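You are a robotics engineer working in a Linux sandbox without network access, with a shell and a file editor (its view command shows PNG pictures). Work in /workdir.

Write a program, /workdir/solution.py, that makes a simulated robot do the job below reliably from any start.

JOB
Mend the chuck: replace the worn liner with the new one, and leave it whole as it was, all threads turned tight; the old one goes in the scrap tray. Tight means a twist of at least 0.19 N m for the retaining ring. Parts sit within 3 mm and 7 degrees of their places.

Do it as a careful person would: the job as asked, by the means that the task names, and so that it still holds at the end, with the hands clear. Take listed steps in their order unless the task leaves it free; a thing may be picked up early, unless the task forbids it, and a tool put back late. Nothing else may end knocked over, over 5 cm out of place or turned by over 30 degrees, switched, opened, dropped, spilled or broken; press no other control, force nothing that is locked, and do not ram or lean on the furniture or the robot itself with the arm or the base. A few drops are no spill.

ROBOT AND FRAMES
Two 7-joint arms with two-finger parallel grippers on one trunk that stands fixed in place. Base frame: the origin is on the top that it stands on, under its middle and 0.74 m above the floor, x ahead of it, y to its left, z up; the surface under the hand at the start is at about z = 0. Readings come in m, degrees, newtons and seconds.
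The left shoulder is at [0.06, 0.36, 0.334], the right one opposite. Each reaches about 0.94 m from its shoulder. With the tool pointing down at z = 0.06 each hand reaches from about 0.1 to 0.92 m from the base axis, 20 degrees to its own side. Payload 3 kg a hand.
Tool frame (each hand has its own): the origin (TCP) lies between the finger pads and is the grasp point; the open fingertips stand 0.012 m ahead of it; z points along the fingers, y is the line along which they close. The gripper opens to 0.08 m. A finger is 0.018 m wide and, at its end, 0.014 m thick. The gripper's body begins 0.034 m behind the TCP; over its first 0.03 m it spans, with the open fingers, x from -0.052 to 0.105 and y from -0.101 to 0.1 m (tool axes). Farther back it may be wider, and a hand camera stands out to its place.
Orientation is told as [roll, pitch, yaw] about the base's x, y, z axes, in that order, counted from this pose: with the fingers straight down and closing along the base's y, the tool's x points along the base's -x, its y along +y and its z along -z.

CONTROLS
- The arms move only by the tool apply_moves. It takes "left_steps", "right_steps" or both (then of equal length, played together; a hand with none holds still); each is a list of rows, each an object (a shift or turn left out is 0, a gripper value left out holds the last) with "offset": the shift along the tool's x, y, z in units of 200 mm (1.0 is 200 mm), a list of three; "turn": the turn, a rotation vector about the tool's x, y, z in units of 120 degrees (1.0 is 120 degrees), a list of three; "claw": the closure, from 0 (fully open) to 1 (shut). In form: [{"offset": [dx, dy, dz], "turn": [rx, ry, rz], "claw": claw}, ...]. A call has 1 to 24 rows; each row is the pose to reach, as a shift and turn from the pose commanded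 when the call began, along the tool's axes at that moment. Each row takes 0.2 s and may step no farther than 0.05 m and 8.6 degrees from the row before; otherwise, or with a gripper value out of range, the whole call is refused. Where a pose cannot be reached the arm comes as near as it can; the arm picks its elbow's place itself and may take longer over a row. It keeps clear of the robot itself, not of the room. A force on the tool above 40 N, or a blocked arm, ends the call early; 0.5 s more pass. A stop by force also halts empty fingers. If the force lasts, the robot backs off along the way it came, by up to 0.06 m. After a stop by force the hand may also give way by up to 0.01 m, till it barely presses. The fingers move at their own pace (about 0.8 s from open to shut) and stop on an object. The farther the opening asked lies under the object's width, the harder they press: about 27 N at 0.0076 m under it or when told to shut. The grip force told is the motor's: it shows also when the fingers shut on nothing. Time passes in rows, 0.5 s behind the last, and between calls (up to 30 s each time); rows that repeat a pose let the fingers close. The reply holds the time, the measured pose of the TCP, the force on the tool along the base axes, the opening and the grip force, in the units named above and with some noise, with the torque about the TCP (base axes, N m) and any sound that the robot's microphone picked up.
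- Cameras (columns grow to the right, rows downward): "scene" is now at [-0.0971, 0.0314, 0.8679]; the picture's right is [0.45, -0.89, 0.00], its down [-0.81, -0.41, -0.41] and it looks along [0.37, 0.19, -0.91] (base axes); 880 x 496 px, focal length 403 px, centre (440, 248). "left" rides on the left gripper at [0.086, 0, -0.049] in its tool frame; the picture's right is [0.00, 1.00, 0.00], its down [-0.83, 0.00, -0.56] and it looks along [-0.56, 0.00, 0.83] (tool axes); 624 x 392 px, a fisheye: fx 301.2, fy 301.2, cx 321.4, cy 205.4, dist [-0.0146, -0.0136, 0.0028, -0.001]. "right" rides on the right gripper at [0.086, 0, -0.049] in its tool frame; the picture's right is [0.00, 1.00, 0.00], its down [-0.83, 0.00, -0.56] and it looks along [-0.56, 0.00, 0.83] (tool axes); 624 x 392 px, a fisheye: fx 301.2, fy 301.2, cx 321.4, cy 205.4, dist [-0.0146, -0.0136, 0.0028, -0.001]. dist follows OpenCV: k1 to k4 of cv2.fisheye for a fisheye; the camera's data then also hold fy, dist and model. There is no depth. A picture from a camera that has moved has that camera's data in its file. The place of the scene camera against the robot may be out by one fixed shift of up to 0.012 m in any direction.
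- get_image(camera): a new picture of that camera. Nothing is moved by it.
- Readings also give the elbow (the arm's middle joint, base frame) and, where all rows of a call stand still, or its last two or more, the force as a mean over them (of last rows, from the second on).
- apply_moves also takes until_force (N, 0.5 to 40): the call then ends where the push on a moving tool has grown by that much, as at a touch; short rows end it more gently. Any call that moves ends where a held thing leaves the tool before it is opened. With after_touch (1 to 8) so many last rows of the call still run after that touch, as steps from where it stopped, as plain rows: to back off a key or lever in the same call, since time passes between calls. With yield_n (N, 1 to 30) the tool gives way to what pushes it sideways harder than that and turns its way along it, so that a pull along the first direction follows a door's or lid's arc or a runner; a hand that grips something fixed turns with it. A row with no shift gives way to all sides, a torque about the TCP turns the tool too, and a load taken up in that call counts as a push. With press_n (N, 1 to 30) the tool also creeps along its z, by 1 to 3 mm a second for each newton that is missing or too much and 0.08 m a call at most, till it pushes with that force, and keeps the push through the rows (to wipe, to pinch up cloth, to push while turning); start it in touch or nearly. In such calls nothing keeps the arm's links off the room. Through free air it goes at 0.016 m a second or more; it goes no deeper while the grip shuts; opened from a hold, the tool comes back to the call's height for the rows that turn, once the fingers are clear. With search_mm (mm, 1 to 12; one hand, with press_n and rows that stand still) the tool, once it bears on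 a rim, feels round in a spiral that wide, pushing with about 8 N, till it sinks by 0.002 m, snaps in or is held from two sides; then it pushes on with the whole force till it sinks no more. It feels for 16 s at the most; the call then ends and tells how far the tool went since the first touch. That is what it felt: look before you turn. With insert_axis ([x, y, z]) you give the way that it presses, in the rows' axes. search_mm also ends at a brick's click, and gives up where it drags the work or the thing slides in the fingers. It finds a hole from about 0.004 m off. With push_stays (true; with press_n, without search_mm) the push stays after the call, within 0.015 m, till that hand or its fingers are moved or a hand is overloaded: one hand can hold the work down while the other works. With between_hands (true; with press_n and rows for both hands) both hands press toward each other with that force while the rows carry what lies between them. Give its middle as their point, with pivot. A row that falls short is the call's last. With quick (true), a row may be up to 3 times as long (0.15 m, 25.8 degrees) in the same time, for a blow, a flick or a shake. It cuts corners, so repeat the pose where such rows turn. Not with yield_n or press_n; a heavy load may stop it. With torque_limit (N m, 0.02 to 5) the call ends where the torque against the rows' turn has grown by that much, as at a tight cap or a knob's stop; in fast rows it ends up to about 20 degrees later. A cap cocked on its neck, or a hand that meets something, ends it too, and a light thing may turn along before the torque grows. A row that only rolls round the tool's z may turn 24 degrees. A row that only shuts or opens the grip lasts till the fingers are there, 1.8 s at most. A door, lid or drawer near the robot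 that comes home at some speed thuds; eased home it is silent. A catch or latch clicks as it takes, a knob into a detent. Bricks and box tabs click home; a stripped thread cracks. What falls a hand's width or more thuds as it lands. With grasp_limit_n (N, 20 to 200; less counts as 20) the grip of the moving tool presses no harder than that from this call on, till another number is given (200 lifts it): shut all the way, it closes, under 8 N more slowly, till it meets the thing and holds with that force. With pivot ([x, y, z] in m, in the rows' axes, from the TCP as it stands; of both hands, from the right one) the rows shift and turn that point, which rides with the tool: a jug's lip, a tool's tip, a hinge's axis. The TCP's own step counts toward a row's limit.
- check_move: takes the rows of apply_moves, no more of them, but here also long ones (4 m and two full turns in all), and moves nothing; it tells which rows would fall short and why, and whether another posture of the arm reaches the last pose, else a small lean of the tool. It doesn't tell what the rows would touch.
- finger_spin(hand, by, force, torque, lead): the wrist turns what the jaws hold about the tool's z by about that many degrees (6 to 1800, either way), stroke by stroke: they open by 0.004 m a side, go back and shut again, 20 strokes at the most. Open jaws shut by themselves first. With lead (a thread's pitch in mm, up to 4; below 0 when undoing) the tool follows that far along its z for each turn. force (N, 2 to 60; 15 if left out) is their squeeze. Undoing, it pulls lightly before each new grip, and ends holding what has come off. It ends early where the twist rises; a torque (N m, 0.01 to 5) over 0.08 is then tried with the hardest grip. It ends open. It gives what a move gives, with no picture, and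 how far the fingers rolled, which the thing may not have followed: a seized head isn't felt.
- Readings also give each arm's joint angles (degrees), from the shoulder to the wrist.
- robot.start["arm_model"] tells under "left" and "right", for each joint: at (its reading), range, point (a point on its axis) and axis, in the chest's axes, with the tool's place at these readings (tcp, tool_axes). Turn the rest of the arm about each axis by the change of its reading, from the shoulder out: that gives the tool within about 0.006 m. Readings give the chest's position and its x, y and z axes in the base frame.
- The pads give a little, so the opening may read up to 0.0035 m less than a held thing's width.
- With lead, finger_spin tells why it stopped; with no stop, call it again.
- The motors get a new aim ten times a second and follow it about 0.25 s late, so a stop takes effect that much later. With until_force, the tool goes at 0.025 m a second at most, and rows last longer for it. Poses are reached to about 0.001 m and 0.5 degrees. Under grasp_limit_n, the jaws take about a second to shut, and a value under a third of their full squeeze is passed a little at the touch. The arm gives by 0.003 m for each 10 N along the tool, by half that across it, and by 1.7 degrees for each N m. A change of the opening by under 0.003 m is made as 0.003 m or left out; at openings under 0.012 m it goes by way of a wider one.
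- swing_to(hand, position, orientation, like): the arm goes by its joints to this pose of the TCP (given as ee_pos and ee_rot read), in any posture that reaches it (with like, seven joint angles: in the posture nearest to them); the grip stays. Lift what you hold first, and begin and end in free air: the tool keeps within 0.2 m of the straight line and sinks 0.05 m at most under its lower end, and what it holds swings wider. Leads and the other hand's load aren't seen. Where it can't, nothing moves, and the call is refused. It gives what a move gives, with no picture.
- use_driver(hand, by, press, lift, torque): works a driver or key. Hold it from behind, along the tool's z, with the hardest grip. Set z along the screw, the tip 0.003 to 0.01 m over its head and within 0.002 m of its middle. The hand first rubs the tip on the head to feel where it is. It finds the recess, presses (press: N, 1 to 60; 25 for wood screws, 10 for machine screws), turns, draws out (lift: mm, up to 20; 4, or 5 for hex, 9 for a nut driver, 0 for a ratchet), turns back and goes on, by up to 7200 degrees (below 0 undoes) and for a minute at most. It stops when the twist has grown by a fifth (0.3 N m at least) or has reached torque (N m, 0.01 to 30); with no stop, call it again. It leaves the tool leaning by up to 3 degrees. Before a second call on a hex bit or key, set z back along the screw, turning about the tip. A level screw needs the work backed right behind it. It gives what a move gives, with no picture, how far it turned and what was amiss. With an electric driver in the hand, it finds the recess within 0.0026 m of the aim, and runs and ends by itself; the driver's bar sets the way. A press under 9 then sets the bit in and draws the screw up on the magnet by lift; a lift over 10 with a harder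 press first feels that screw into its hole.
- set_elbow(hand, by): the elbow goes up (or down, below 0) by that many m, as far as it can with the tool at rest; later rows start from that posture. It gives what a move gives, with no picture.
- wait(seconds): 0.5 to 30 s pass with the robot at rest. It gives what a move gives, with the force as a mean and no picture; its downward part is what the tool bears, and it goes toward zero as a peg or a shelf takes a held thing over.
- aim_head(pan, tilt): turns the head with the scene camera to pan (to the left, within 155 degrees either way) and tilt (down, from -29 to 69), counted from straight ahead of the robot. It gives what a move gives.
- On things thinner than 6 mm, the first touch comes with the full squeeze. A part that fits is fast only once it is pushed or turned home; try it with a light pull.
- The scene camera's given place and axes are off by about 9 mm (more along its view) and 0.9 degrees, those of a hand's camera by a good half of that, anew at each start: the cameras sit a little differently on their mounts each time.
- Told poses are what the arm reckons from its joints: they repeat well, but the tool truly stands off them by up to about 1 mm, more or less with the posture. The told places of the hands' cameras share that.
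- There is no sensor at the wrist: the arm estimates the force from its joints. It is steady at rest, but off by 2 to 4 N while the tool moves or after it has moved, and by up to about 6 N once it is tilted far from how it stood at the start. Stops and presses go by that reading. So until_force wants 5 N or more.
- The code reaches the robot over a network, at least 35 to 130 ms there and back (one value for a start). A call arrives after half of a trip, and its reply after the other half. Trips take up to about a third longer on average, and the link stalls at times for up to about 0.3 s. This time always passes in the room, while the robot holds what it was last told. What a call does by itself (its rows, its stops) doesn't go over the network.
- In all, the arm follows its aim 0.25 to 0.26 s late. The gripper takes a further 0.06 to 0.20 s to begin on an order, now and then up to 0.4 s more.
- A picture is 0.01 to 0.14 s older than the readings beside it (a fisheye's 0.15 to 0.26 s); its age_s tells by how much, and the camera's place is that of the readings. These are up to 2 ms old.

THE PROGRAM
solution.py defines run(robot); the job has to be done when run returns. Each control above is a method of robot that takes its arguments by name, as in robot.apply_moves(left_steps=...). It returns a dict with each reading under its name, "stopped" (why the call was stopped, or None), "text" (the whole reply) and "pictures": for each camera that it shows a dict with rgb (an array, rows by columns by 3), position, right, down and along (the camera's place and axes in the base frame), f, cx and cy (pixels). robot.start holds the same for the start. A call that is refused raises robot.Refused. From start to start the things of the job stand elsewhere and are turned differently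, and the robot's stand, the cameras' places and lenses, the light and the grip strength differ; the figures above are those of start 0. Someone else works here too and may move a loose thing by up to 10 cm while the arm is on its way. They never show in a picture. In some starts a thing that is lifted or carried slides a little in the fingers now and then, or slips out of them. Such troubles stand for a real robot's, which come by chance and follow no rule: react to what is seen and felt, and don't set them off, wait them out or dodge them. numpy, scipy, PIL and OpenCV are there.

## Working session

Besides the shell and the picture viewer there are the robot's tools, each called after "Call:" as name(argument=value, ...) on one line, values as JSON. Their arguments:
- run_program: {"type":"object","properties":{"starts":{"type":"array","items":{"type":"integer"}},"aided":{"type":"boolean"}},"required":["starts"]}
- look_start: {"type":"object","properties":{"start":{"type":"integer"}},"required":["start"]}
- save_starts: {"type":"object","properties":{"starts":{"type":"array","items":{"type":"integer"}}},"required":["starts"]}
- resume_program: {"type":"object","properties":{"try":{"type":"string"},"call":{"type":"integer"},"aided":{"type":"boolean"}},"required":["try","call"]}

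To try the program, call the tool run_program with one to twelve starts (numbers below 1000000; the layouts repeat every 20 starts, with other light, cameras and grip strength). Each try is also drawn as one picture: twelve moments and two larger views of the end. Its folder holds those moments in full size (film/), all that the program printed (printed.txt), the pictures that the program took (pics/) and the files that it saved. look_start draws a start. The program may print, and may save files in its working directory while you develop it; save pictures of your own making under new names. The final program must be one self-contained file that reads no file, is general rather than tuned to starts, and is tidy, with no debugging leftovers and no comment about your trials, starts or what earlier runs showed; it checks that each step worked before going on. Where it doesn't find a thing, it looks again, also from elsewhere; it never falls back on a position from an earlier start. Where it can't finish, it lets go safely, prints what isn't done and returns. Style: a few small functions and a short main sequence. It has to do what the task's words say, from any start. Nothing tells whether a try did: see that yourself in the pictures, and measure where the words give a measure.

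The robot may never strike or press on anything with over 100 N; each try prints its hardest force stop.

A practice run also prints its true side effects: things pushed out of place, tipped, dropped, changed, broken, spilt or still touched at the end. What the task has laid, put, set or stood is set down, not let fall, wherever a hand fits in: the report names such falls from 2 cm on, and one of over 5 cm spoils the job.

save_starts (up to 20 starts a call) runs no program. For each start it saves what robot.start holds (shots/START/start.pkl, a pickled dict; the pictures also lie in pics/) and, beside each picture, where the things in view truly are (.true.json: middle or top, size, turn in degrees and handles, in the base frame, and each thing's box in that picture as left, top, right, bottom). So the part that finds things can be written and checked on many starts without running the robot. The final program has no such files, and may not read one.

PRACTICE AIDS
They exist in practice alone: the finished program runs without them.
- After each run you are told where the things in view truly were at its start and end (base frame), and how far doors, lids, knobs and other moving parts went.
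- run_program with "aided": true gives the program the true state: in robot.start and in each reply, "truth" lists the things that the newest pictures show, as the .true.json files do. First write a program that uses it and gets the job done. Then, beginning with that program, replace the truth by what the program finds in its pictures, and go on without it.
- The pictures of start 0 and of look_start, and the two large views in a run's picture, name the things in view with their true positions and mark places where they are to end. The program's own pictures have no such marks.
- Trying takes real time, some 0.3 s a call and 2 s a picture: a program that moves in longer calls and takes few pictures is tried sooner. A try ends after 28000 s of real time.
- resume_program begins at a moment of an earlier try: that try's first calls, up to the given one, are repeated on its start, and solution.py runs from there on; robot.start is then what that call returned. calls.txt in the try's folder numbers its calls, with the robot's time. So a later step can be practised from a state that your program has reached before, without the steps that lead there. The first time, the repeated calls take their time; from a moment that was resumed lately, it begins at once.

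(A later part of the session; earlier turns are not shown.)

View /workdir/view/leaf.png

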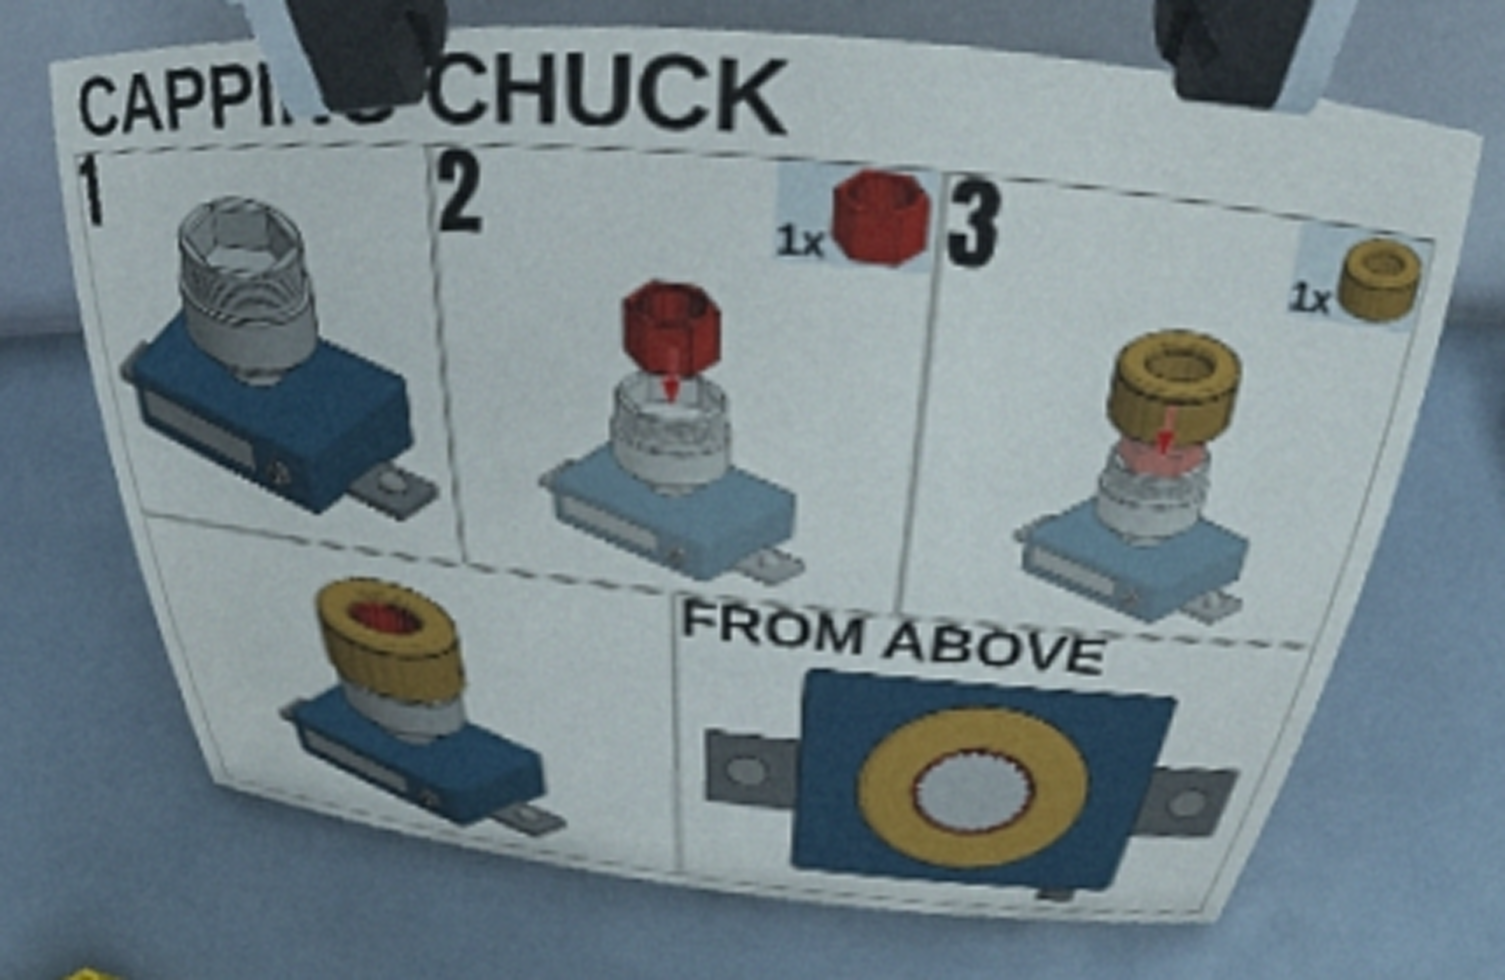

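View /workdir/view/scenes0.png

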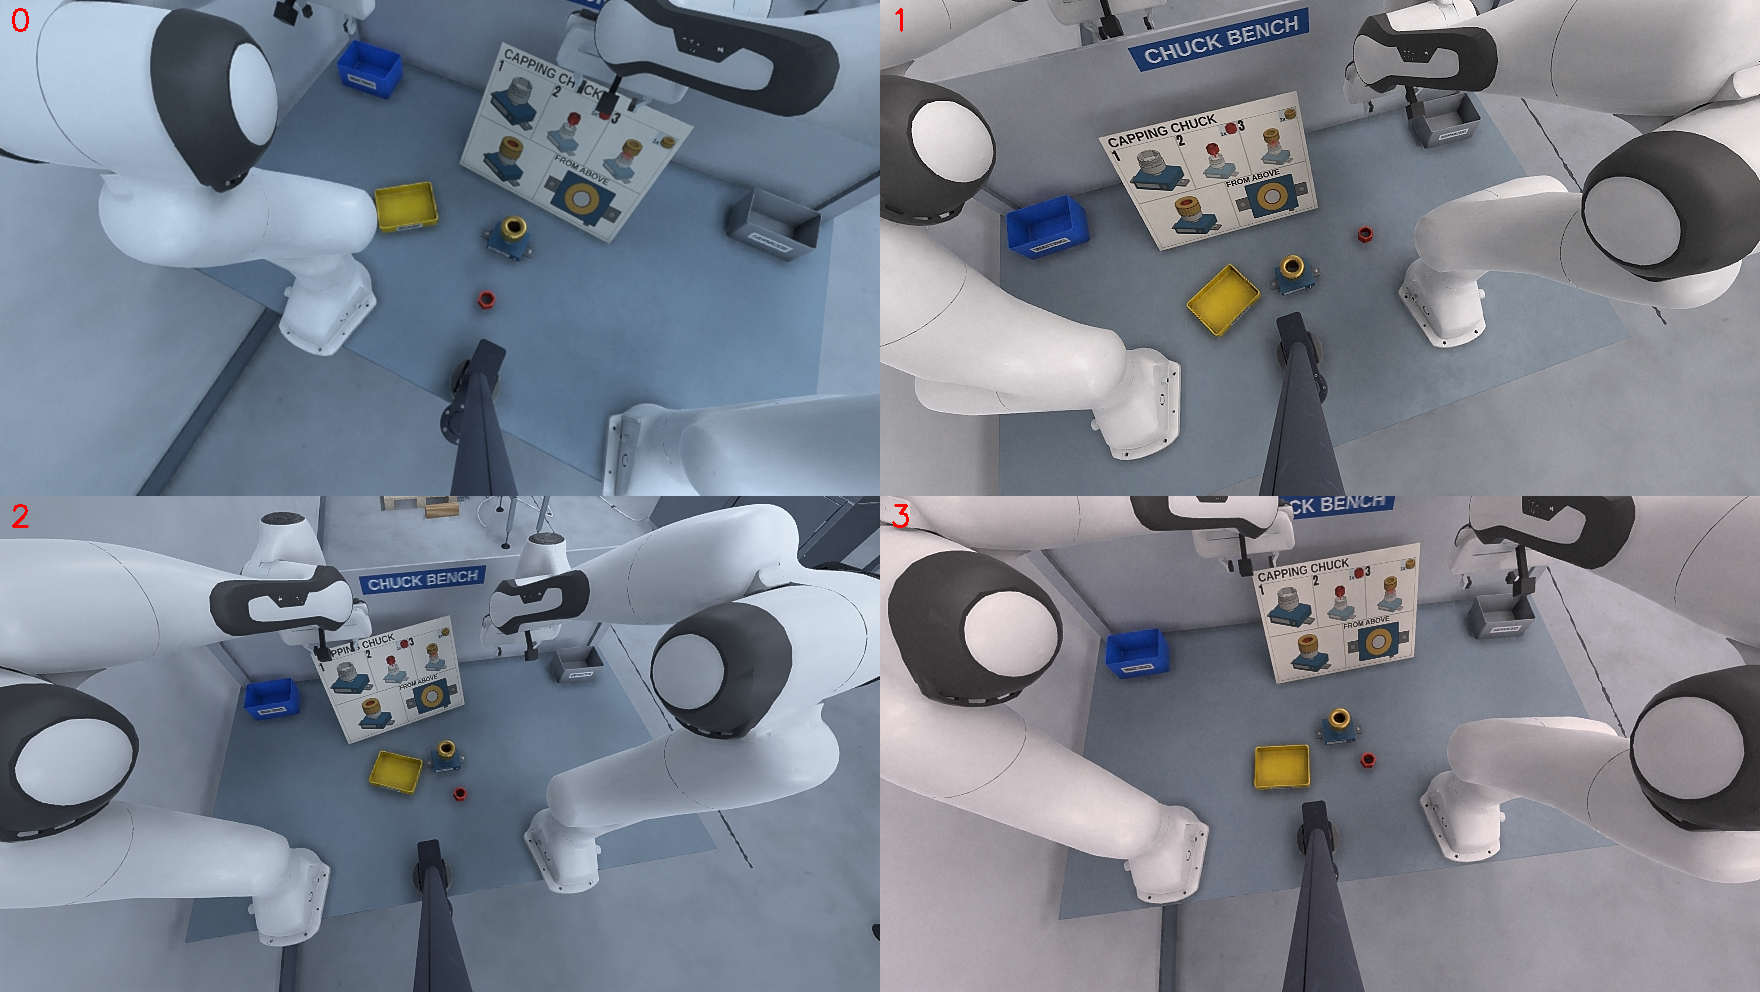

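View /workdir/view/scenes4.png

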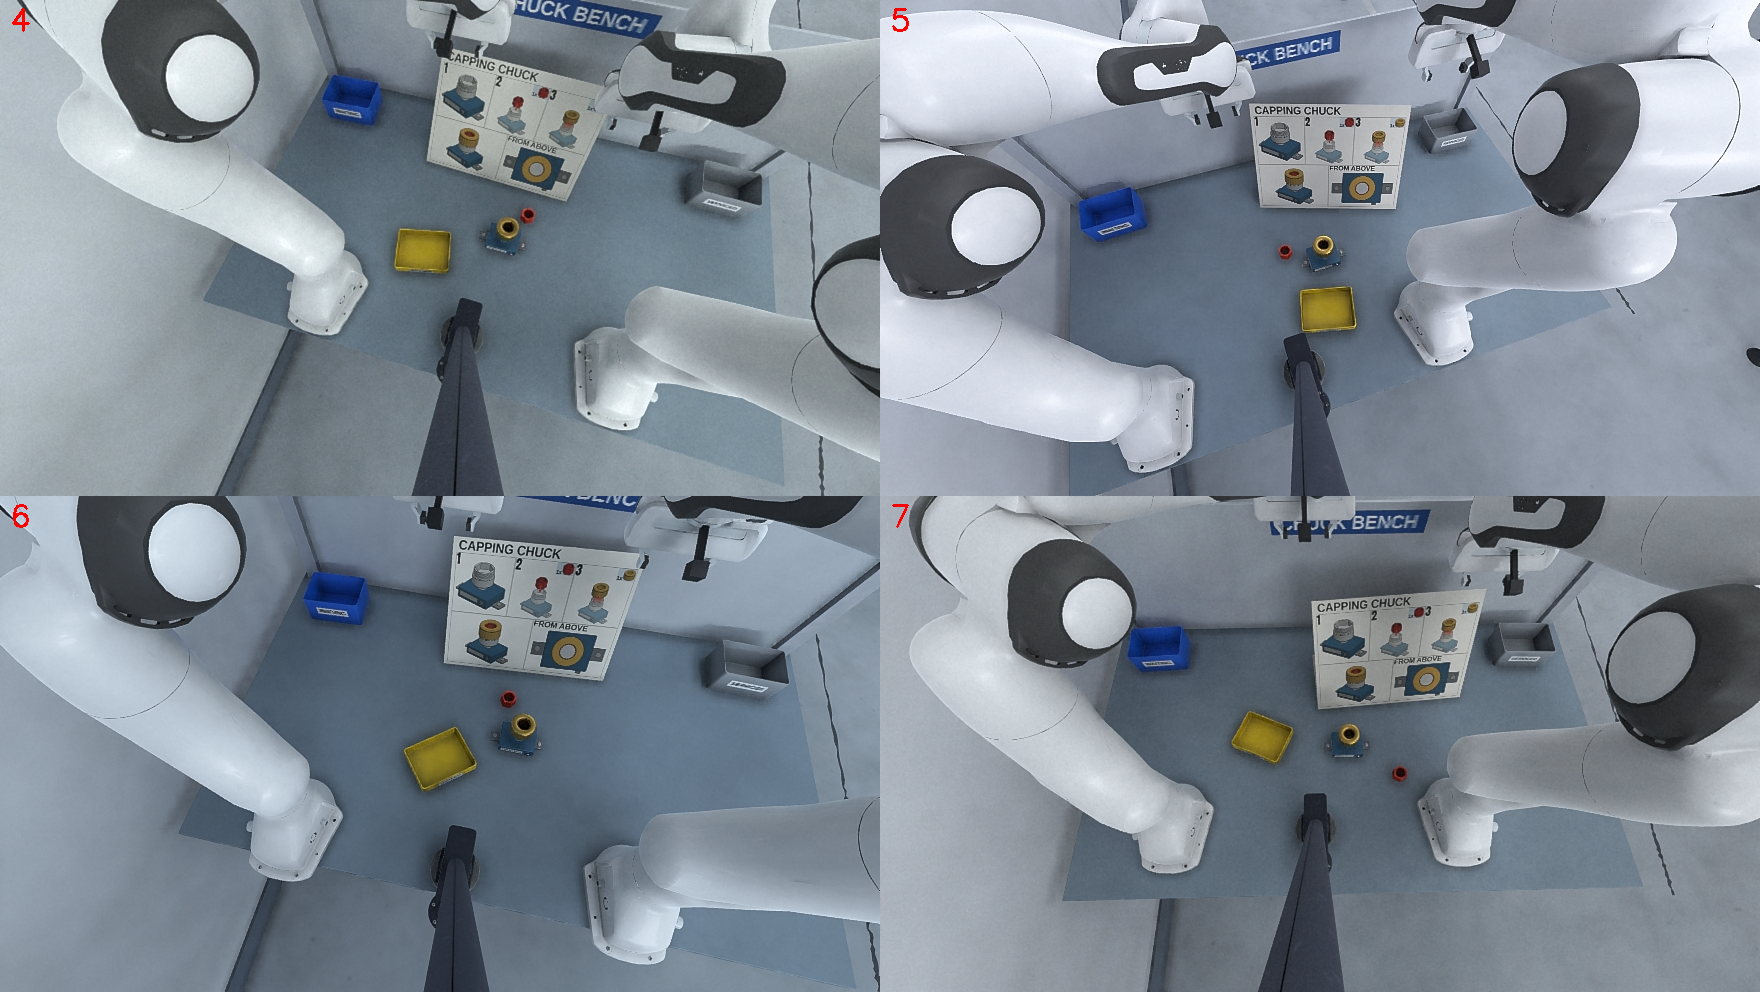

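```bash
cd /workdir; mkdir -p dev; cat > dev/base.py <<'EOF'
import numpy as np, cv2, pickle, time
from scipy.spatial.transform import Rotation as Rot
DOWN = np.diag([-1.0, 1.0, -1.0])
def rot_of(rpy): return Rot.from_euler('xyz', rpy, degrees=True).as_matrix() @ DOWN
def down(yaw): return rot_of([0, 0, yaw])
class Arm:
    def __init__(s, robot, side):
        s.robot, s.side = robot, side
        s.take(robot.start)
    def take(s, r):
        s.r = r
        s.p = np.array(r[s.side + '_ee_pos']); s.rpy = r[s.side + '_ee_rot']; s.R = rot_of(s.rpy)
        return r
    def rows(s, p, R, claw=None, step=0.04, ang=8):
        d = s.R.T @ (np.array(p) - s.p); w = Rot.from_matrix(s.R.T @ R).as_rotvec(degrees=True)
        n = max(1, int(np.ceil(max(np.linalg.norm(d) / step, np.linalg.norm(w) / ang))))
        rows = [dict(offset=list(d * k / n / 0.2), turn=list(w * k / n / 120)) for k in range(1, n + 1)]
        if claw is not None:
            for r in rows: r['claw'] = claw
        return rows
    def go(s, p, R, claw=None, step=0.04, ang=8, **kw):
        while True:
            rows = s.rows(p, R, claw, step, ang)
            r = s.take(s.robot.apply_moves(**{s.side + '_steps': rows[:24]}, **kw))
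            if len(rows) <= 24 or r['stopped']: return r
    def grip(s, claw, **kw):
        return s.take(s.robot.apply_moves(**{s.side + '_steps': [dict(claw=claw)]}, **kw))
    def show(s, tag=''):
        r = s.r; h = s.side
        print(tag, 't', r['t'], r[h+'_ee_pos'], r[h+'_ee_rot'], 'F', r[h+'_ft_force'], 'T', r[h+'_torque'], 'op', r[h+'_opening'], r[h+'_grip_force'], 'q', r[h+'_joint angles'], 'STOP' if r['stopped'] else '', r['stopped'] or '')
    def snap(s, name, cam=None):
        r = s.robot.get_image(camera=cam or s.side)
        pickle.dump(r, open(name + '.pkl', 'wb'))
        return r
def truth(r, name):
    t = r['truth']
    t = t['things'] if isinstance(t, dict) else t
    for x in t:
        if x['name'] == name: return x
EOF
cat > dev/e1.py <<'EOF'
def run(robot):
    print(robot.start['truth'])
    print([m for m in dir(robot) if not m.startswith('_')])
    a = Arm(robot, 'right')
    c = np.array(truth(robot.start, 'retaining ring')['centre'])
    r = a.go([c[0], c[1], a.p[2]], down(0)); a.show()
    print(r['text']); print(r.keys(), r['pictures'].keys())
    for k, (z, yaw) in enumerate([(0.2, 0), (0.15, 0), (0.115, 0), (0.115, 60), (0.115, -60), (0.115, 120), (0.15, 120)]):
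        a.go([c[0], c[1], z], down(yaw)); a.show()
        r = a.snap('v%d' % k)
        if k in (0, 3, 5): a.snap('s%d' % k, 'scene')
    print(r['text']); print(r.keys())
    a.go([c[0], c[1], 0.2], down(0))
    r = robot.check_move(right_steps=a.rows([0.133, -0.25, 0.02], down(0)))
    print(r)
    n = np.array(truth(robot.start, 'new liner')['centre'])
    a.go([n[0], n[1], 0.2], down(90))
    for k, z in enumerate([0.12, 0.08, 0.05]):
        a.go([n[0], n[1], z], down(90)); a.show()
        a.snap('n%d' % k)
    a.snap('s9', 'scene')
    a.snap('l9', 'left')
EOF
cat dev/base.py dev/e1.py > solution.py
```

```text
(no output)
```

Call:
run_program(starts=[0], aided=true)

```text
start 0: the program ran to its end; ended at 26 s after 29 calls; force stops 0; side effects: none; picture: runs/002_start0/film.png
truly, at the start (base frame, m): new liner middle [0.175, 0.049, 0.013], turned 94.0 degrees; retaining ring middle [0.33, 0.06, 0.077], turned -90.0 degrees; worn liner middle [0.33, 0.06, 0.073], turned -90.0 degrees; scrap tray top [0.304, 0.319, 0.004], turned -53.0 degrees; leaflet middle [0.555, 0.04, 0.133], turned -97.0 degrees; waiting bin middle [0.64, 0.61, 0.038], turned -87.0 degrees; scrap tray middle [0.304, 0.319, 0.014], turned -53.0 degrees
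truly, at the end (base frame, m): new liner middle [0.175, 0.049, 0.013], turned 94.0 degrees; retaining ring middle [0.33, 0.06, 0.077], turned -90.0 degrees; worn liner middle [0.33, 0.06, 0.073], turned -90.0 degrees; scrap tray top [0.304, 0.319, 0.004], turned -53.0 degrees; scrap tray middle [0.304, 0.319, 0.014], turned -53.0 degrees; leaflet middle [0.555, 0.04, 0.133], turned -97.0 degrees; waiting bin middle [0.64, 0.61, 0.038], turned -87.0 degrees
 
 t 7.5 [0.3307, 0.0599, 0.115] [-0.1, -0.1, 60.4] F [-1.0, 1.4, -0.2] T [-0.18, -0.28, 0.01] op 0.08 0.0 q [32.5, 15.4, 23.3, 137.4, -12.6, 29.0, 5.8]  
 t 11.4 [0.3302, 0.0603, 0.115] [-0.1, 0.2, -60.5] F [-0.2, 1.2, 1.5] T [-0.1, -0.13, -0.04] op 0.08 0.1 q [51.4, 14.1, 5.5, 137.6, -2.3, 28.3, 119.4]  
 t 13.5 [0.3297, 0.0601, 0.1148] [-0.1, 0.2, -104.8] F [0.0, 0.3, 1.0] T [-0.04, -0.18, 0.02] op 0.08 0.1 q [133.4, 51.4, -74.8, 132.2, 67.1, 55.2, 118.6]  
 t 14.6 [0.3299, 0.0598, 0.1147] [-0.1, 0.2, -104.7] F [-0.1, 0.3, 0.9] T [-0.05, -0.17, 0.03] op 0.08 0.0 q [133.3, 51.4, -74.7, 132.2, 67.0, 55.1, 118.6]  
taken
dict_keys(['stopped', 'text', 'taken', 'truth', 'pictures'])
{'stopped': None, 'text': "right hand would fall short: row 7, 8, 9, 10, 11 (row 7: the arm would meet the robot's body; short by 0.017 m and 0.0 degrees; no clear posture reaches the last pose from here)", 'right hand would fall short': "row 7, 8, 9, 10, 11 (row 7: the arm would meet the robot's body; short by 0.017 m and 0.0 degrees; no clear posture reaches the last pose from here)", 'truth': [{'name': 'new liner', 'centre': [0.175, 0.049, 0.013], 'size': [0.034, 0.039, 0.026], 'yaw': 94.0, 'tilt': 0, 'foot_top_z': [0.0, 0.026]}, {'name': 'retaining ring', 'centre': [0.33, 0.06, 0.077], 'size': [0.056, 0.056, 0.029], 'yaw': -90.0, 'tilt':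 0, 'foot_top_z': [0.062, 0.091]}, {'name': 'worn liner', 'centre': [0.33, 0.06, 0.073], 'size': [0.034, 0.039, 0.026], 'yaw': -90.0, 'tilt': 0, 'foot_top_z': [0.06, 0.086]}, {'name': 'scrap tray', 'top': [0.304, 0.319, 0.004], 'size': [0.124, 0.094], 'yaw': -53.0}, {'name': 'leaflet', 'centre': [0.555, 0.04, 0.133], 'size': [0.42, 0.193, 0.265], 'yaw': -97.0, 'tilt': 0, 'foot_top_z': [0.0, 0.265]}, {'name': 'scrap tray', 'centre': [0.304, 0.319, 0.014], 'size': [0.14, 0.11, 0.028], 'yaw': -53.0, 'tilt': 0, 'foot_top_z': [0.0, 0.028]}, {'name': 'waiting bin', 'centre': [0.64, 0.61, 0.038], 'size': [0.15, 0.105, 0.075], 'yaw': -87.0, 'tilt': 0, 'foot_top_z': [0.0, 0.075]}], 'pictures': {}}
 t 23.4 [0.175, 0.0486, 0.1204] [0.2, 0.1, 90.0] F [-1.5, -1.0, 2.3] T [0.04, -0.29, 0.04] op 0.08 0.0 q [127.0, 6.4, -50.6, 151.5, 12.1, 25.0, -24.5]  
 t 24.5 [0.1756, 0.049, 0.0797] [0.2, 0.1, 90.0] F [-0.4, -0.1, 1.9] T [0.03, -0.21, 0.13] op 0.08 0.0 q [121.3, 16.1, -41.3, 149.6, 31.0, 21.1, -38.1]  
 t 25.4 [0.1744, 0.0492, 0.0504] [-0.3, -0.1, 90.0] F [0.2, 1.6, 1.1] T [-0.27, -0.11, 0.01] op 0.08 0.1 q [114.8, 21.3, -32.7, 147.9, 39.4, 17.5, -44.1]
```

```bash
cd /workdir; ls runs/002_start0 runs/002_start0/pics | head -70; cut -c1-400 runs/002_start0/printed.txt | head -50; cat runs/002_start0/calls.txt | cut -c1-200
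```

```text
runs/002_start0:
calls.txt
film
film.png
l9.pkl
n0.pkl
n1.pkl
n2.pkl
pics
printed.txt
s0.pkl
s3.pkl
s5.pkl
s9.pkl
solution.py
v0.pkl
v1.pkl
v2.pkl
v3.pkl
v4.pkl
v5.pkl
v6.pkl

runs/002_start0/pics:
000_left.json
000_left.png
000_right.json
000_right.png
000_scene.json
000_scene.png
003_right.json
003_right.png
004_scene.json
004_scene.png
006_right.json
006_right.png
008_right.json
008_right.png
010_right.json
010_right.png
011_scene.json
011_scene.png
013_right.json
013_right.png
016_right.json
016_right.png
017_scene.json
017_scene.png
019_right.json
019_right.png
025_right.json
025_right.png
027_right.json
027_right.png
029_right.json
029_right.png
030_scene.json
030_scene.png
031_left.json
031_left.png
[{'name': 'new liner', 'centre': [0.175, 0.049, 0.013], 'size': [0.034, 0.039, 0.026], 'yaw': 94.0, 'tilt': 0, 'foot_top_z': [0.0, 0.026]}, {'name': 'retaining ring', 'centre': [0.33, 0.06, 0.077], 'size': [0.056, 0.056, 0.029], 'yaw': -90.0, 'tilt': 0, 'foot_top_z': [0.062, 0.091]}, {'name': 'worn liner', 'centre': [0.33, 0.06, 0.073], 'size': [0.034, 0.039, 0.026], 'yaw': -90.0, 'tilt': 0, 'foot
['Refused', 'start']
 t 1.6 [0.3295, 0.0603, 0.3558] [0.0, -0.1, -0.1] F [0.4, -0.3, 0.4] T [0.06, -0.07, 0.03] op 0.08 0.0 q [42.3, -9.6, 14.3, 125.6, 2.5, 63.7, 55.5]  
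t: 1.6
left_ee_pos: [0.4245, 0.521, 0.3662]
left_ee_rot: [0.0, 0.0, 0.0]
left_ft_force: [0.0, 0.0, 0.1]
left_torque: [0.01, 0.0, 0.0]
left_opening: 0.08
left_grip_force: 0.1
left_joint angles: [-21.4, -27.8, -2.2, 141.5, -1.1, 66.3, -22.9]
left_elbow: [-0.0101, 0.3359, 0.6522]
right_ee_pos: [0.3295, 0.0603, 0.3558]
right_ee_rot: [0.0, -0.1, -0.1]
right_ft_force: [0.4, -0.3, 0.4]
right_torque: [0.06, -0.07, 0.03]
right_opening: 0.08
right_grip_force: 0.0
right_joint angles: [42.3, -9.6, 14.3, 125.6, 2.5, 63.7, 55.5]
right_elbow: [0.0649, -0.3269, 0.659]
right joints allow a turn about the tool's z of: [60.0, -260.0]
chest position: [-0.0001, 0.0001, 0.3341]
chest axes: [[1.0, 0.0, 0.0], [0.0, 1.0, 0.0], [0.0, 0.0, 1.0]]
head pan, tilt: [26.6, 65.5]
dict_keys(['stopped', 'text', 't', 'left_ee_pos', 'left_ee_rot', 'left_ft_force', 'left_torque', 'left_opening', 'left_grip_force', 'left_joint angles', 'left_elbow', 'right_ee_pos', 'right_ee_rot', 'right_ft_force', 'right_torque', 'right_opening', 'right_grip_force', 'right_joint angles', 'right_elbow', "right joints allow a turn about the tool's z of", 'chest position', 'chest axes', 'head pan,
 t 3.1 [0.3304, 0.0596, 0.2007] [0.0, 0.0, 0.0] F [-0.8, 0.5, 1.0] T [-0.17, -0.21, 0.01] op 0.08 0.1 q [41.6, 3.0, 15.6, 136.4, -1.2, 40.7, 58.1]  
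 t 4.3 [0.3304, 0.0602, 0.1503] [0.0, 0.0, 0.0] F [-0.1, -0.1, 1.8] T [0.01, -0.06, 0.06] op 0.08 0.0 q [41.8, 9.5, 15.1, 137.5, -4.5, 33.4, 60.5]  
 t 5.2 [0.3287, 0.0601, 0.1146] [0.0, 0.0, 0.0] F [-1.0, -0.8, 1.2] T [0.06, -0.15, 0.08] op 0.08 0.1 q [42.5, 14.4, 14.1, 137.7, -7.3, 28.5, 62.6]  
 t 7.5 [0.3307, 0.0599, 0.115] [-0.1, -0.1, 60.4] F [-1.0, 1.4, -0.2] T [-0.18, -0.28, 0.01] op 0.08 0.0 q [32.5, 15.4, 23.3, 137.4, -12.6, 29.0, 5.8]  
 t 11.4 [0.3302, 0.0603, 0.115] [-0.1, 0.2, -60.5] F [-0.2, 1.2, 1.5] T [-0.1, -0.13, -0.04] op 0.08 0.1 q [51.4, 14.1, 5.5, 137.6, -2.3, 28.3, 119.4]  
 t 13.5 [0.3297, 0.0601, 0.1148] [-0.1, 0.2, -104.8] F [0.0, 0.3, 1.0] T [-0.04, -0.18, 0.02] op 0.08 0.1 q [133.4, 51.4, -74.8, 132.2, 67.1, 55.2, 118.6]  
 t 14.6 [0.3299, 0.0598, 0.1147] [-0.1, 0.2, -104.7] F [-0.1, 0.3, 0.9] T [-0.05, -0.17, 0.03] op 0.08 0.0 q [133.3, 51.4, -74.7, 132.2, 67.0, 55.1, 118.6]  
taken
dict_keys(['stopped', 'text', 'taken', 'truth', 'pictures'])
{'stopped': None, 'text': "right hand would fall short: row 7, 8, 9, 10, 11 (row 7: the arm would meet the robot's body; short by 0.017 m and 0.0 degrees; no clear posture reaches the last pose from here)", 'right hand would fall short': "row 7, 8, 9, 10, 11 (row 7: the arm would meet the robot's body; short by 0.017 m and 0.0 degrees; no clear posture reaches the last pose from here)", 'truth': [
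 t 23.4 [0.175, 0.0486, 0.1204] [0.2, 0.1, 90.0] F [-1.5, -1.0, 2.3] T [0.04, -0.29, 0.04] op 0.08 0.0 q [127.0, 6.4, -50.6, 151.5, 12.1, 25.0, -24.5]  
 t 24.5 [0.1756, 0.049, 0.0797] [0.2, 0.1, 90.0] F [-0.4, -0.1, 1.9] T [0.03, -0.21, 0.13] op 0.08 0.0 q [121.3, 16.1, -41.3, 149.6, 31.0, 21.1, -38.1]  
 t 25.4 [0.1744, 0.0492, 0.0504] [-0.3, -0.1, 90.0] F [0.2, 1.6, 1.1] T [-0.27, -0.11, 0.01] op 0.08 0.1 q [114.8, 21.3, -32.7, 147.9, 39.4, 17.5, -44.1]  
1 1.6 s apply_moves
2 3.1 s apply_moves
3 3.2 s get_image
4 3.3 s get_image
5 4.3 s apply_moves
6 4.4 s get_image
7 5.2 s apply_moves
8 5.2 s get_image
9 7.5 s apply_moves
10 7.5 s get_image
11 7.6 s get_image
12 11.4 s apply_moves
13 11.5 s get_image
14 13.5 s apply_moves
15 13.6 s get_image
16 13.8 s get_image
17 14.6 s apply_moves
18 14.7 s get_image
19 18.1 s apply_moves
20 18.2 s check_move
21 22.2 s apply_moves
22 23.4 s apply_moves
23 23.5 s get_image
24 24.5 s apply_moves
25 24.6 s get_image
26 25.4 s apply_moves
27 25.5 s get_image
28 25.6 s get_image
29 25.8 s get_image
```

```bash
cd /workdir; cat > dev/mont.py <<'EOF'
import sys,cv2,numpy as np
# usage: mont.py out cols scale [crop x0,y0,x1,y1|-] files...
out,cols,sc,crop=sys.argv[1],int(sys.argv[2]),float(sys.argv[3]),sys.argv[4]
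ims=[]
for f in sys.argv[5:]:
    im=cv2.imread(f)
    if crop!='-':
        x0,y0,x1,y1=map(int,crop.split(',')); im=im[y0:y1,x0:x1]
    im=cv2.resize(im,None,fx=sc,fy=sc,interpolation=cv2.INTER_CUBIC if sc>=1 else cv2.INTER_AREA)
    p=f.split('/'); cv2.putText(im,(p[1][:14]+' ' if p[0]=='runs' else '')+p[-1][:-4],(4,14),0,0.45,(0,255,255),1)
    ims.append(im)
h=max(i.shape[0] for i in ims); w=max(i.shape[1] for i in ims)
ims=[cv2.copyMakeBorder(i,0,h-i.shape[0],0,w-i.shape[1],0) for i in ims]
while len(ims)%cols: ims.append(np.zeros_like(ims[0]))
cv2.imwrite(out,np.vstack([np.hstack(ims[k:k+cols]) for k in range(0,len(ims),cols)]))
EOF
P=runs/002_start0/pics; python3 dev/mont.py view/a.png 2 1.2 - $P/003_right.png $P/006_right.png $P/008_right.png $P/010_right.png $P/025_right.png $P/029_right.png;  python3 dev/mont.py view/b.png 2 2 300,100,720,400 $P/011_scene.png $P/030_scene.png
```

```text
(no output)
```

View /workdir/view/a.png

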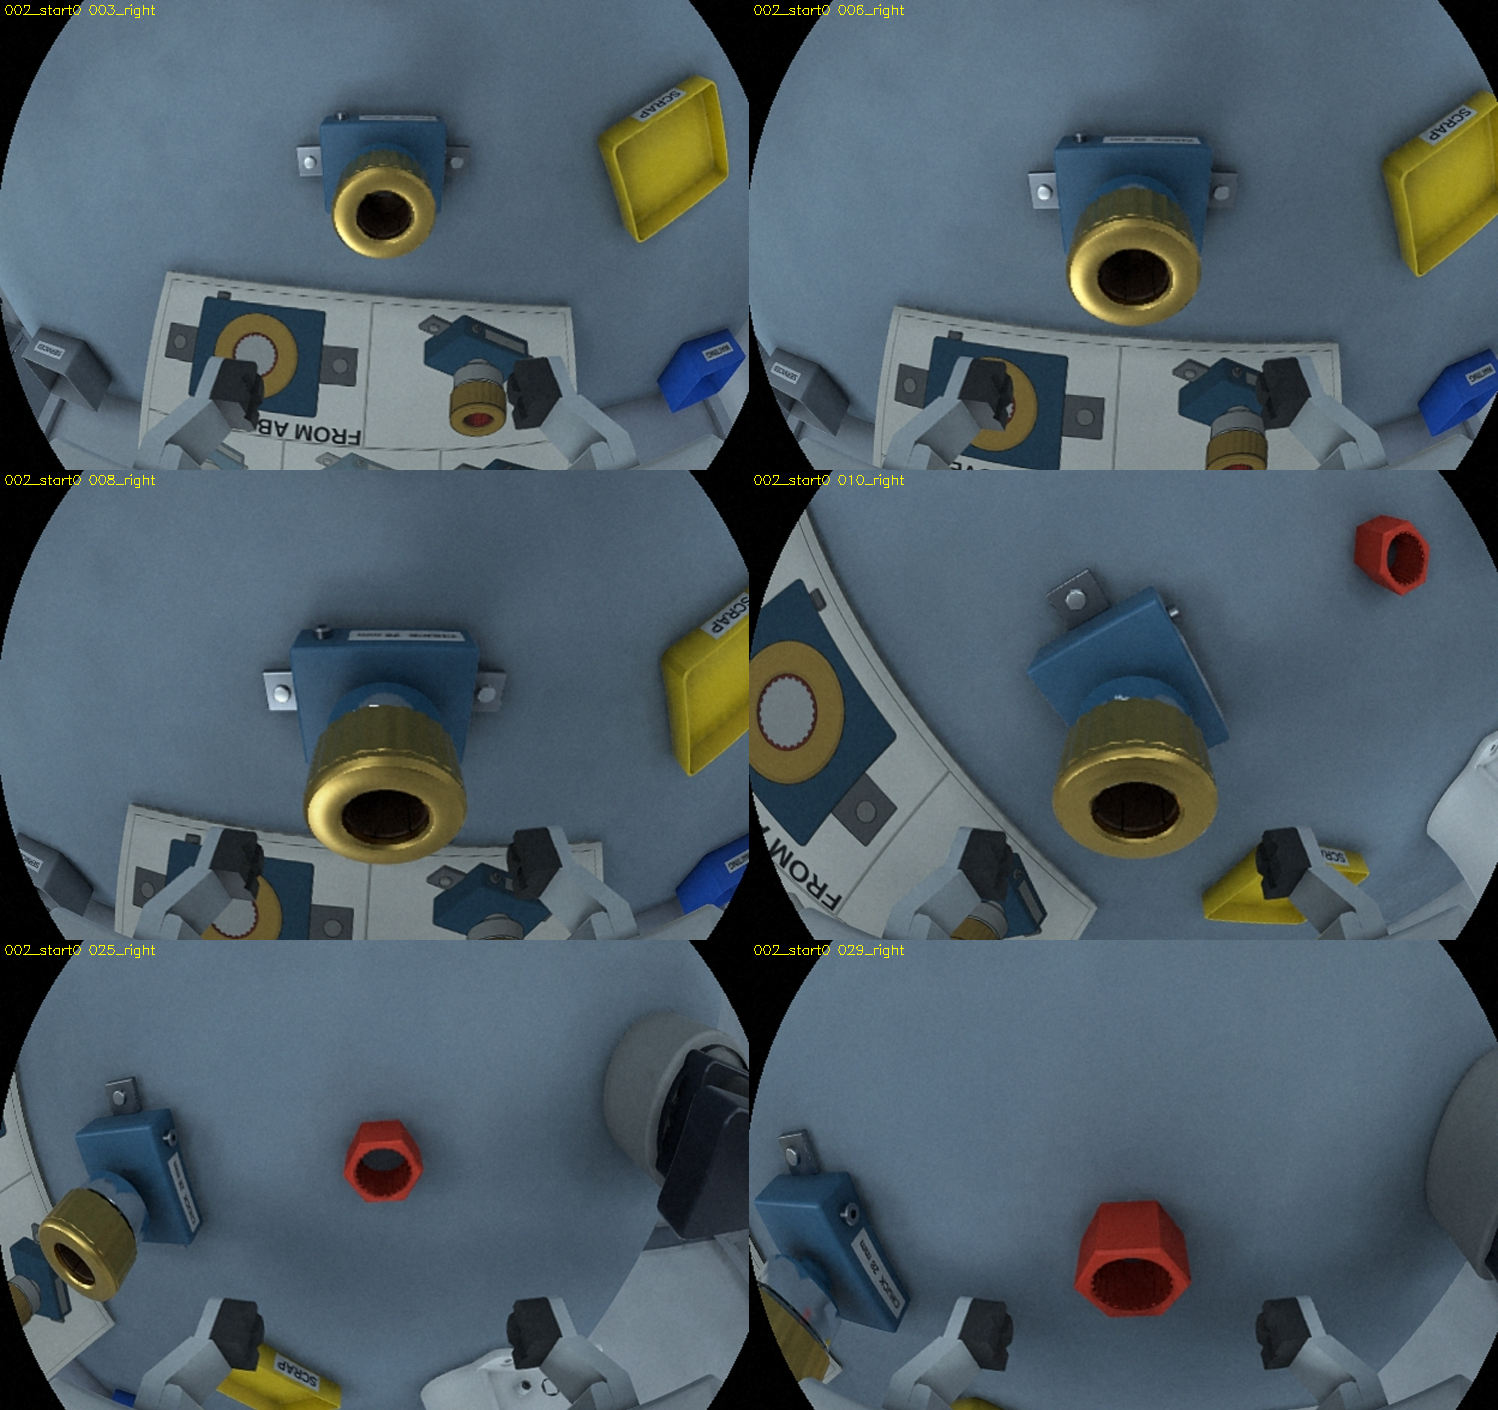

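View /workdir/view/b.png

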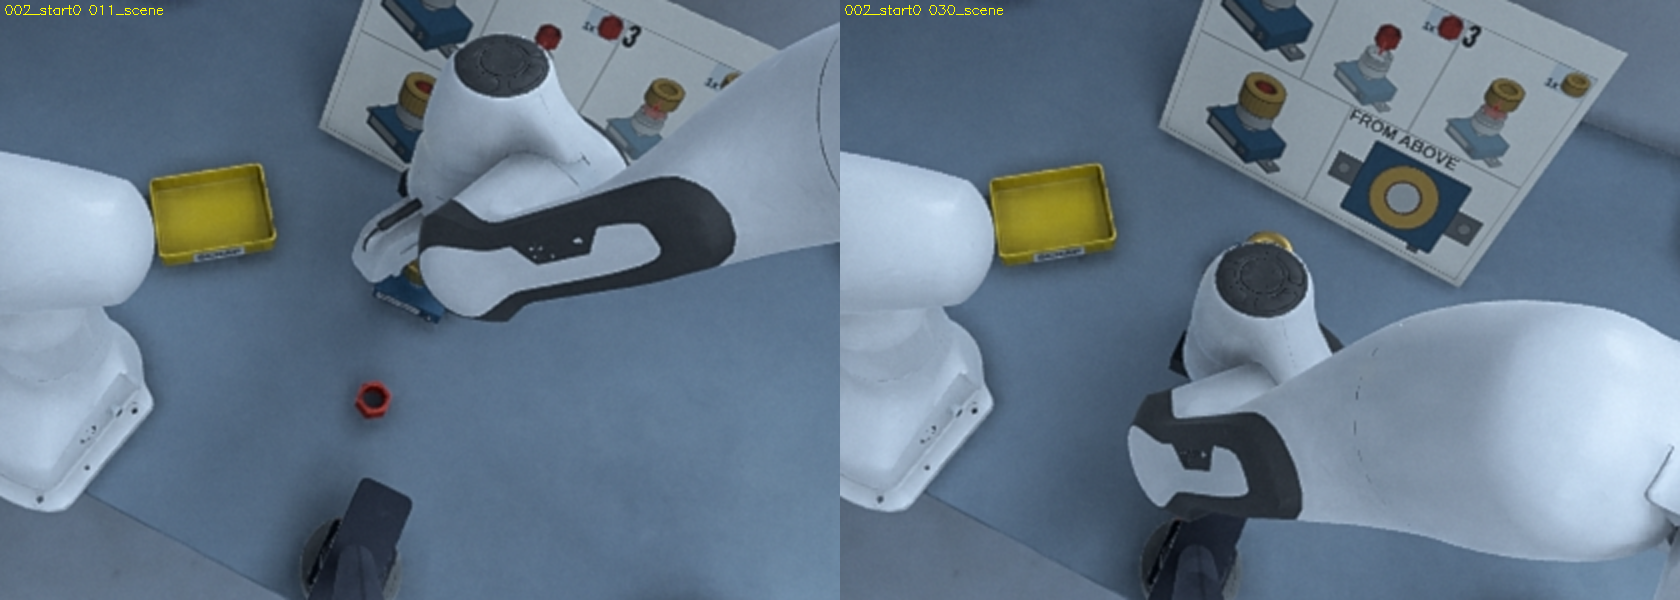

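```bash
cd /workdir; cat > dev/base.py <<'EOF'
import numpy as np, cv2, pickle, time
from scipy.spatial.transform import Rotation as Rot
DOWN = np.diag([-1.0, 1.0, -1.0])
def rot_of(rpy): return Rot.from_euler('xyz', rpy, degrees=True).as_matrix() @ DOWN
def down(yaw): return rot_of([0, 0, yaw])
class Arm:
    def __init__(s, robot, side):
        s.robot, s.side = robot, side
        s.take(robot.start); s.sync()
    def sync(s): s.cp, s.cR = s.p.copy(), s.R.copy()
    def take(s, r):
        s.r = r
        s.p = np.array(r[s.side + '_ee_pos']); s.rpy = r[s.side + '_ee_rot']; s.R = rot_of(s.rpy)
        return r
    def rows(s, p, R, claw=None, step=0.04, ang=8):
        d = s.cR.T @ (np.array(p) - s.cp); w = Rot.from_matrix(s.cR.T @ R).as_rotvec(degrees=True)
        n = max(1, int(np.ceil(max(np.linalg.norm(d) / step, np.linalg.norm(w) / ang))))
        rows = [dict(offset=list(d * k / n / 0.2), turn=list(w * k / n / 120)) for k in range(1, n + 1)]
        if claw is not None:
            for r in rows: r['claw'] = claw
        return rows
    def go(s, p, R, claw=None, step=0.04, ang=8, **kw):
        while True:
            rows = s.rows(p, R, claw, step, ang)
            r = s.take(s.robot.apply_moves(**{s.side + '_steps': rows[:24]}, **kw))
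            last = rows[:24][-1]
            s.cp = s.cp + s.cR @ np.array(last['offset']) * 0.2
            s.cR = s.cR @ Rot.from_rotvec(np.array(last['turn']) * 120, degrees=True).as_matrix()
            if r['stopped']: s.sync()
            if len(rows) <= 24 or r['stopped']: return r
    def grip(s, claw, **kw):
        return s.take(s.robot.apply_moves(**{s.side + '_steps': [dict(claw=claw)]}, **kw))
    def spin(s, **kw):
        r = s.take(s.robot.finger_spin(hand=s.side, **kw)); s.sync(); s.show('spin %s' % kw); s.extra(); return r
    def extra(s):
        for l in s.r['text'].split('\n'):
            if not l.startswith(('left_', 'right_', 'chest', 'head', 't:')): print('     >', l)
    def show(s, tag=''):
        r = s.r; h = s.side
        print(tag, 't', r['t'], r[h+'_ee_pos'], r[h+'_ee_rot'], 'err', np.round((s.p-s.cp)*1000,1), 'F', r[h+'_ft_force'], 'T', r[h+'_torque'], 'op', r[h+'_opening'], r[h+'_grip_force'], 'q7', r[h+'_joint angles'][6], 'STOP' if r['stopped'] else '', r['stopped'] or '')
    def snap(s, name=None, cam=None):
        r = s.robot.get_image(camera=cam or s.side)
        if name: pickle.dump((r, s.r), open(name + '.pkl', 'wb'))
        return r
def truth(r, name):
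    for x in r['truth']:
        if x['name'] == name: return x
def tell(r, *names):
    for n in names:
        x = truth(r, n)
        print('     truth', n, x and (x['centre'], x['yaw'], x['tilt'], x['foot_top_z']))
EOF
cat > dev/e2.py <<'EOF'
def run(robot):
    a = Arm(robot, 'right')
    c = np.array(truth(robot.start, 'retaining ring')['centre'])
    a.go([c[0], c[1], a.p[2]], down(30)); a.show()
    a.go([c[0], c[1], 0.12], down(30)); a.show()
    a.go([c[0], c[1], 0.079], down(30), step=0.01); a.show()
    a.snap('a')
    a.grip(1.0); a.show(); a.extra()
    a.snap('b')
    for k in range(6):
        r = a.spin(by=-240, lead=-2, torque=1.0, force=30)
        tell(a.snap('c%d' % k), 'retaining ring', 'worn liner')
        if a.r['right_opening'] < 0.058: break
EOF
cat dev/base.py dev/e2.py > solution.py
```

```text
(no output)
```

Call:
run_program(starts=[0], aided=true)

```text
start 0: the program ran to its end; ended at 148 s after 18 calls; force stops 0; side effects: none; picture: runs/003_start0/film.png
truly, at the start (base frame, m): new liner middle [0.175, 0.049, 0.013], turned 94.0 degrees; retaining ring middle [0.33, 0.06, 0.077], turned -90.0 degrees; worn liner middle [0.33, 0.06, 0.073], turned -90.0 degrees; scrap tray top [0.304, 0.319, 0.004], turned -53.0 degrees; leaflet middle [0.555, 0.04, 0.133], turned -97.0 degrees; waiting bin middle [0.64, 0.61, 0.038], turned -87.0 degrees; scrap tray middle [0.304, 0.319, 0.014], turned -53.0 degrees
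truly, at the end (base frame, m): new liner middle [0.175, 0.049, 0.013], turned 94.0 degrees; retaining ring middle [0.33, 0.06, 0.083], turned -93.0 degrees; worn liner middle [0.33, 0.06, 0.073], turned -90.0 degrees; scrap tray top [0.304, 0.319, 0.004], turned -53.0 degrees; leaflet middle [0.555, 0.04, 0.133], turned -97.0 degrees; scrap tray middle [0.304, 0.319, 0.014], turned -53.0 degrees; waiting bin middle [0.64, 0.61, 0.038], turned -87.0 degrees

 t 6.8 [0.3305, 0.0598, 0.0787] [-0.1, -0.2, 29.9] err [ 0.5 -0.2 -0.3] F [-0.1, -0.1, 1.1] T [0.07, -0.14, 0.02] op 0.0554 27.3 q7 34.6  
     > right joints allow a turn about the tool's z of: [130.0, -280.0]
spin {'by': -240, 'lead': -2, 'torque': 1.0, 'force': 30} t 17.9 [0.3305, 0.0586, 0.0801] [-0.1, -0.2, -90.1] err [0. 0. 0.] F [-0.7, 1.1, 0.9] T [-0.17, -0.21, -0.01] op 0.0704 0.1 q7 -177.6  
     > fingers rolled: -240.0
     > strokes: 2
     truth retaining ring ([0.33, 0.06, 0.078], 150.0, 0, [0.063, 0.092])
     truth worn liner ([0.33, 0.06, 0.073], -90.0, 0, [0.06, 0.086])
spin {'by': -240, 'lead': -2, 'torque': 1.0, 'force': 30} t 49.4 [0.3293, 0.0604, 0.081] [0.5, -0.3, 150.3] err [0. 0. 0.] F [-1.3, 0.3, 1.5] T [-0.03, -0.3, -0.04] op 0.0703 0.1 q7 -71.3  
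     > fingers rolled: -240.0
     > strokes: 3
     truth retaining ring ([0.33, 0.06, 0.079], 29.0, 0, [0.065, 0.094])
     truth worn liner ([0.33, 0.06, 0.073], -90.0, 0, [0.06, 0.086])
spin {'by': -240, 'lead': -2, 'torque': 1.0, 'force': 30} t 72.3 [0.3296, 0.0596, 0.0824] [0.7, -0.8, -149.5] err [0. 0. 0.] F [0.3, -1.1, 0.5] T [0.11, -0.14, 0.08] op 0.0702 0.2 q7 -123.8  
     > fingers rolled: -240.0
     > strokes: 3
     truth retaining ring ([0.33, 0.06, 0.081], -92.0, 0, [0.066, 0.095])
     truth worn liner ([0.33, 0.06, 0.073], -90.0, 0, [0.06, 0.086])
spin {'by': -240, 'lead': -2, 'torque': 1.0, 'force': 30} t 92.2 [0.3297, 0.06, 0.0845] [0.2, -0.7, -89.3] err [0. 0. 0.] F [-1.8, 0.7, 1.1] T [-0.12, -0.34, 0.06] op 0.07 0.0 q7 -177.0  
     > fingers rolled: -240.0
     > strokes: 2
     truth retaining ring ([0.33, 0.06, 0.082], 148.0, 0, [0.067, 0.096])
     truth worn liner ([0.33, 0.06, 0.073], -90.0, 0, [0.06, 0.086])
spin {'by': -240, 'lead': -2, 'torque': 1.0, 'force': 30} t 124.5 [0.3301, 0.0595, 0.0853] [0.9, 0.7, 150.9] err [0. 0. 0.] F [-1.7, 0.2, 0.2] T [-0.11, -0.33, 0.09] op 0.07 0.1 q7 -70.4  
     > fingers rolled: -240.0
     > strokes: 3
     truth retaining ring ([0.33, 0.06, 0.083], 28.0, 0, [0.068, 0.097])
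     truth worn liner ([0.33, 0.06, 0.073], -90.0, 0, [0.06, 0.086])
spin {'by': -240, 'lead': -2, 'torque': 1.0, 'force': 30} t 148.4 [0.3302, 0.0598, 0.087] [0.9, -0.4, -149.2] err [0. 0. 0.] F [-1.4, -0.4, 1.5] T [0.08, -0.21, 0.01] op 0.07 0.0 q7 -123.7  
     > fingers rolled: -240.0
     > strokes: 3
     truth retaining ring ([0.33, 0.06, 0.083], -93.0, 0, [0.068, 0.097])
     truth worn liner ([0.33, 0.06, 0.073], -90.0, 0, [0.06, 0.086])
```

```bash
cd /workdir; head -5 runs/003_start0/printed.txt; cat runs/003_start0/calls.txt; P=runs/003_start0/pics; ls $P/*.png;  python3 dev/mont.py view/a.png 3 1.6 170,150,470,392 $P/00[4-9]_right.png $P/01*_right.png $P/02*_right.png
```

```text
 t 1.6 [0.3298, 0.0601, 0.3561] [-0.1, -0.3, 30.1] err [-0.2  0.1 -0.3] F [0.2, -0.3, -0.1] T [0.1, -0.13, -0.01] op 0.08 0.0 q7 25.5  
 t 3.4 [0.3296, 0.0604, 0.1195] [-0.1, -0.1, 30.0] err [-0.4  0.4 -0.5] F [-1.2, -1.1, 0.9] T [0.06, -0.18, 0.13] op 0.08 0.0 q7 32.2  
 t 5.0 [0.3302, 0.06, 0.0791] [0.0, -0.1, 29.9] err [0.2 0.  0.1] F [0.0, 0.4, 1.5] T [0.04, -0.17, -0.01] op 0.08 0.2 q7 34.5  
 t 6.8 [0.3305, 0.0598, 0.0787] [-0.1, -0.2, 29.9] err [ 0.5 -0.2 -0.3] F [-0.1, -0.1, 1.1] T [0.07, -0.14, 0.02] op 0.0554 27.3 q7 34.6  
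     > right joints allow a turn about the tool's z of: [130.0, -280.0]
1 1.6 s apply_moves
2 3.4 s apply_moves
3 5.0 s apply_moves
4 5.0 s get_image
5 6.8 s apply_moves
6 6.8 s get_image
7 17.9 s finger_spin
8 18.1 s get_image
9 49.4 s finger_spin
10 49.5 s get_image
11 72.3 s finger_spin
12 72.4 s get_image
13 92.2 s finger_spin
14 92.3 s get_image
15 124.5 s finger_spin
16 124.6 s get_image
17 148.4 s finger_spin
18 148.4 s get_image
runs/003_start0/pics/000_left.png
runs/003_start0/pics/000_right.png
runs/003_start0/pics/000_scene.png
runs/003_start0/pics/004_right.png
runs/003_start0/pics/007_right.png
runs/003_start0/pics/010_right.png
runs/003_start0/pics/013_right.png
runs/003_start0/pics/016_right.png
runs/003_start0/pics/019_right.png
runs/003_start0/pics/022_right.png
runs/003_start0/pics/025_right.png
```

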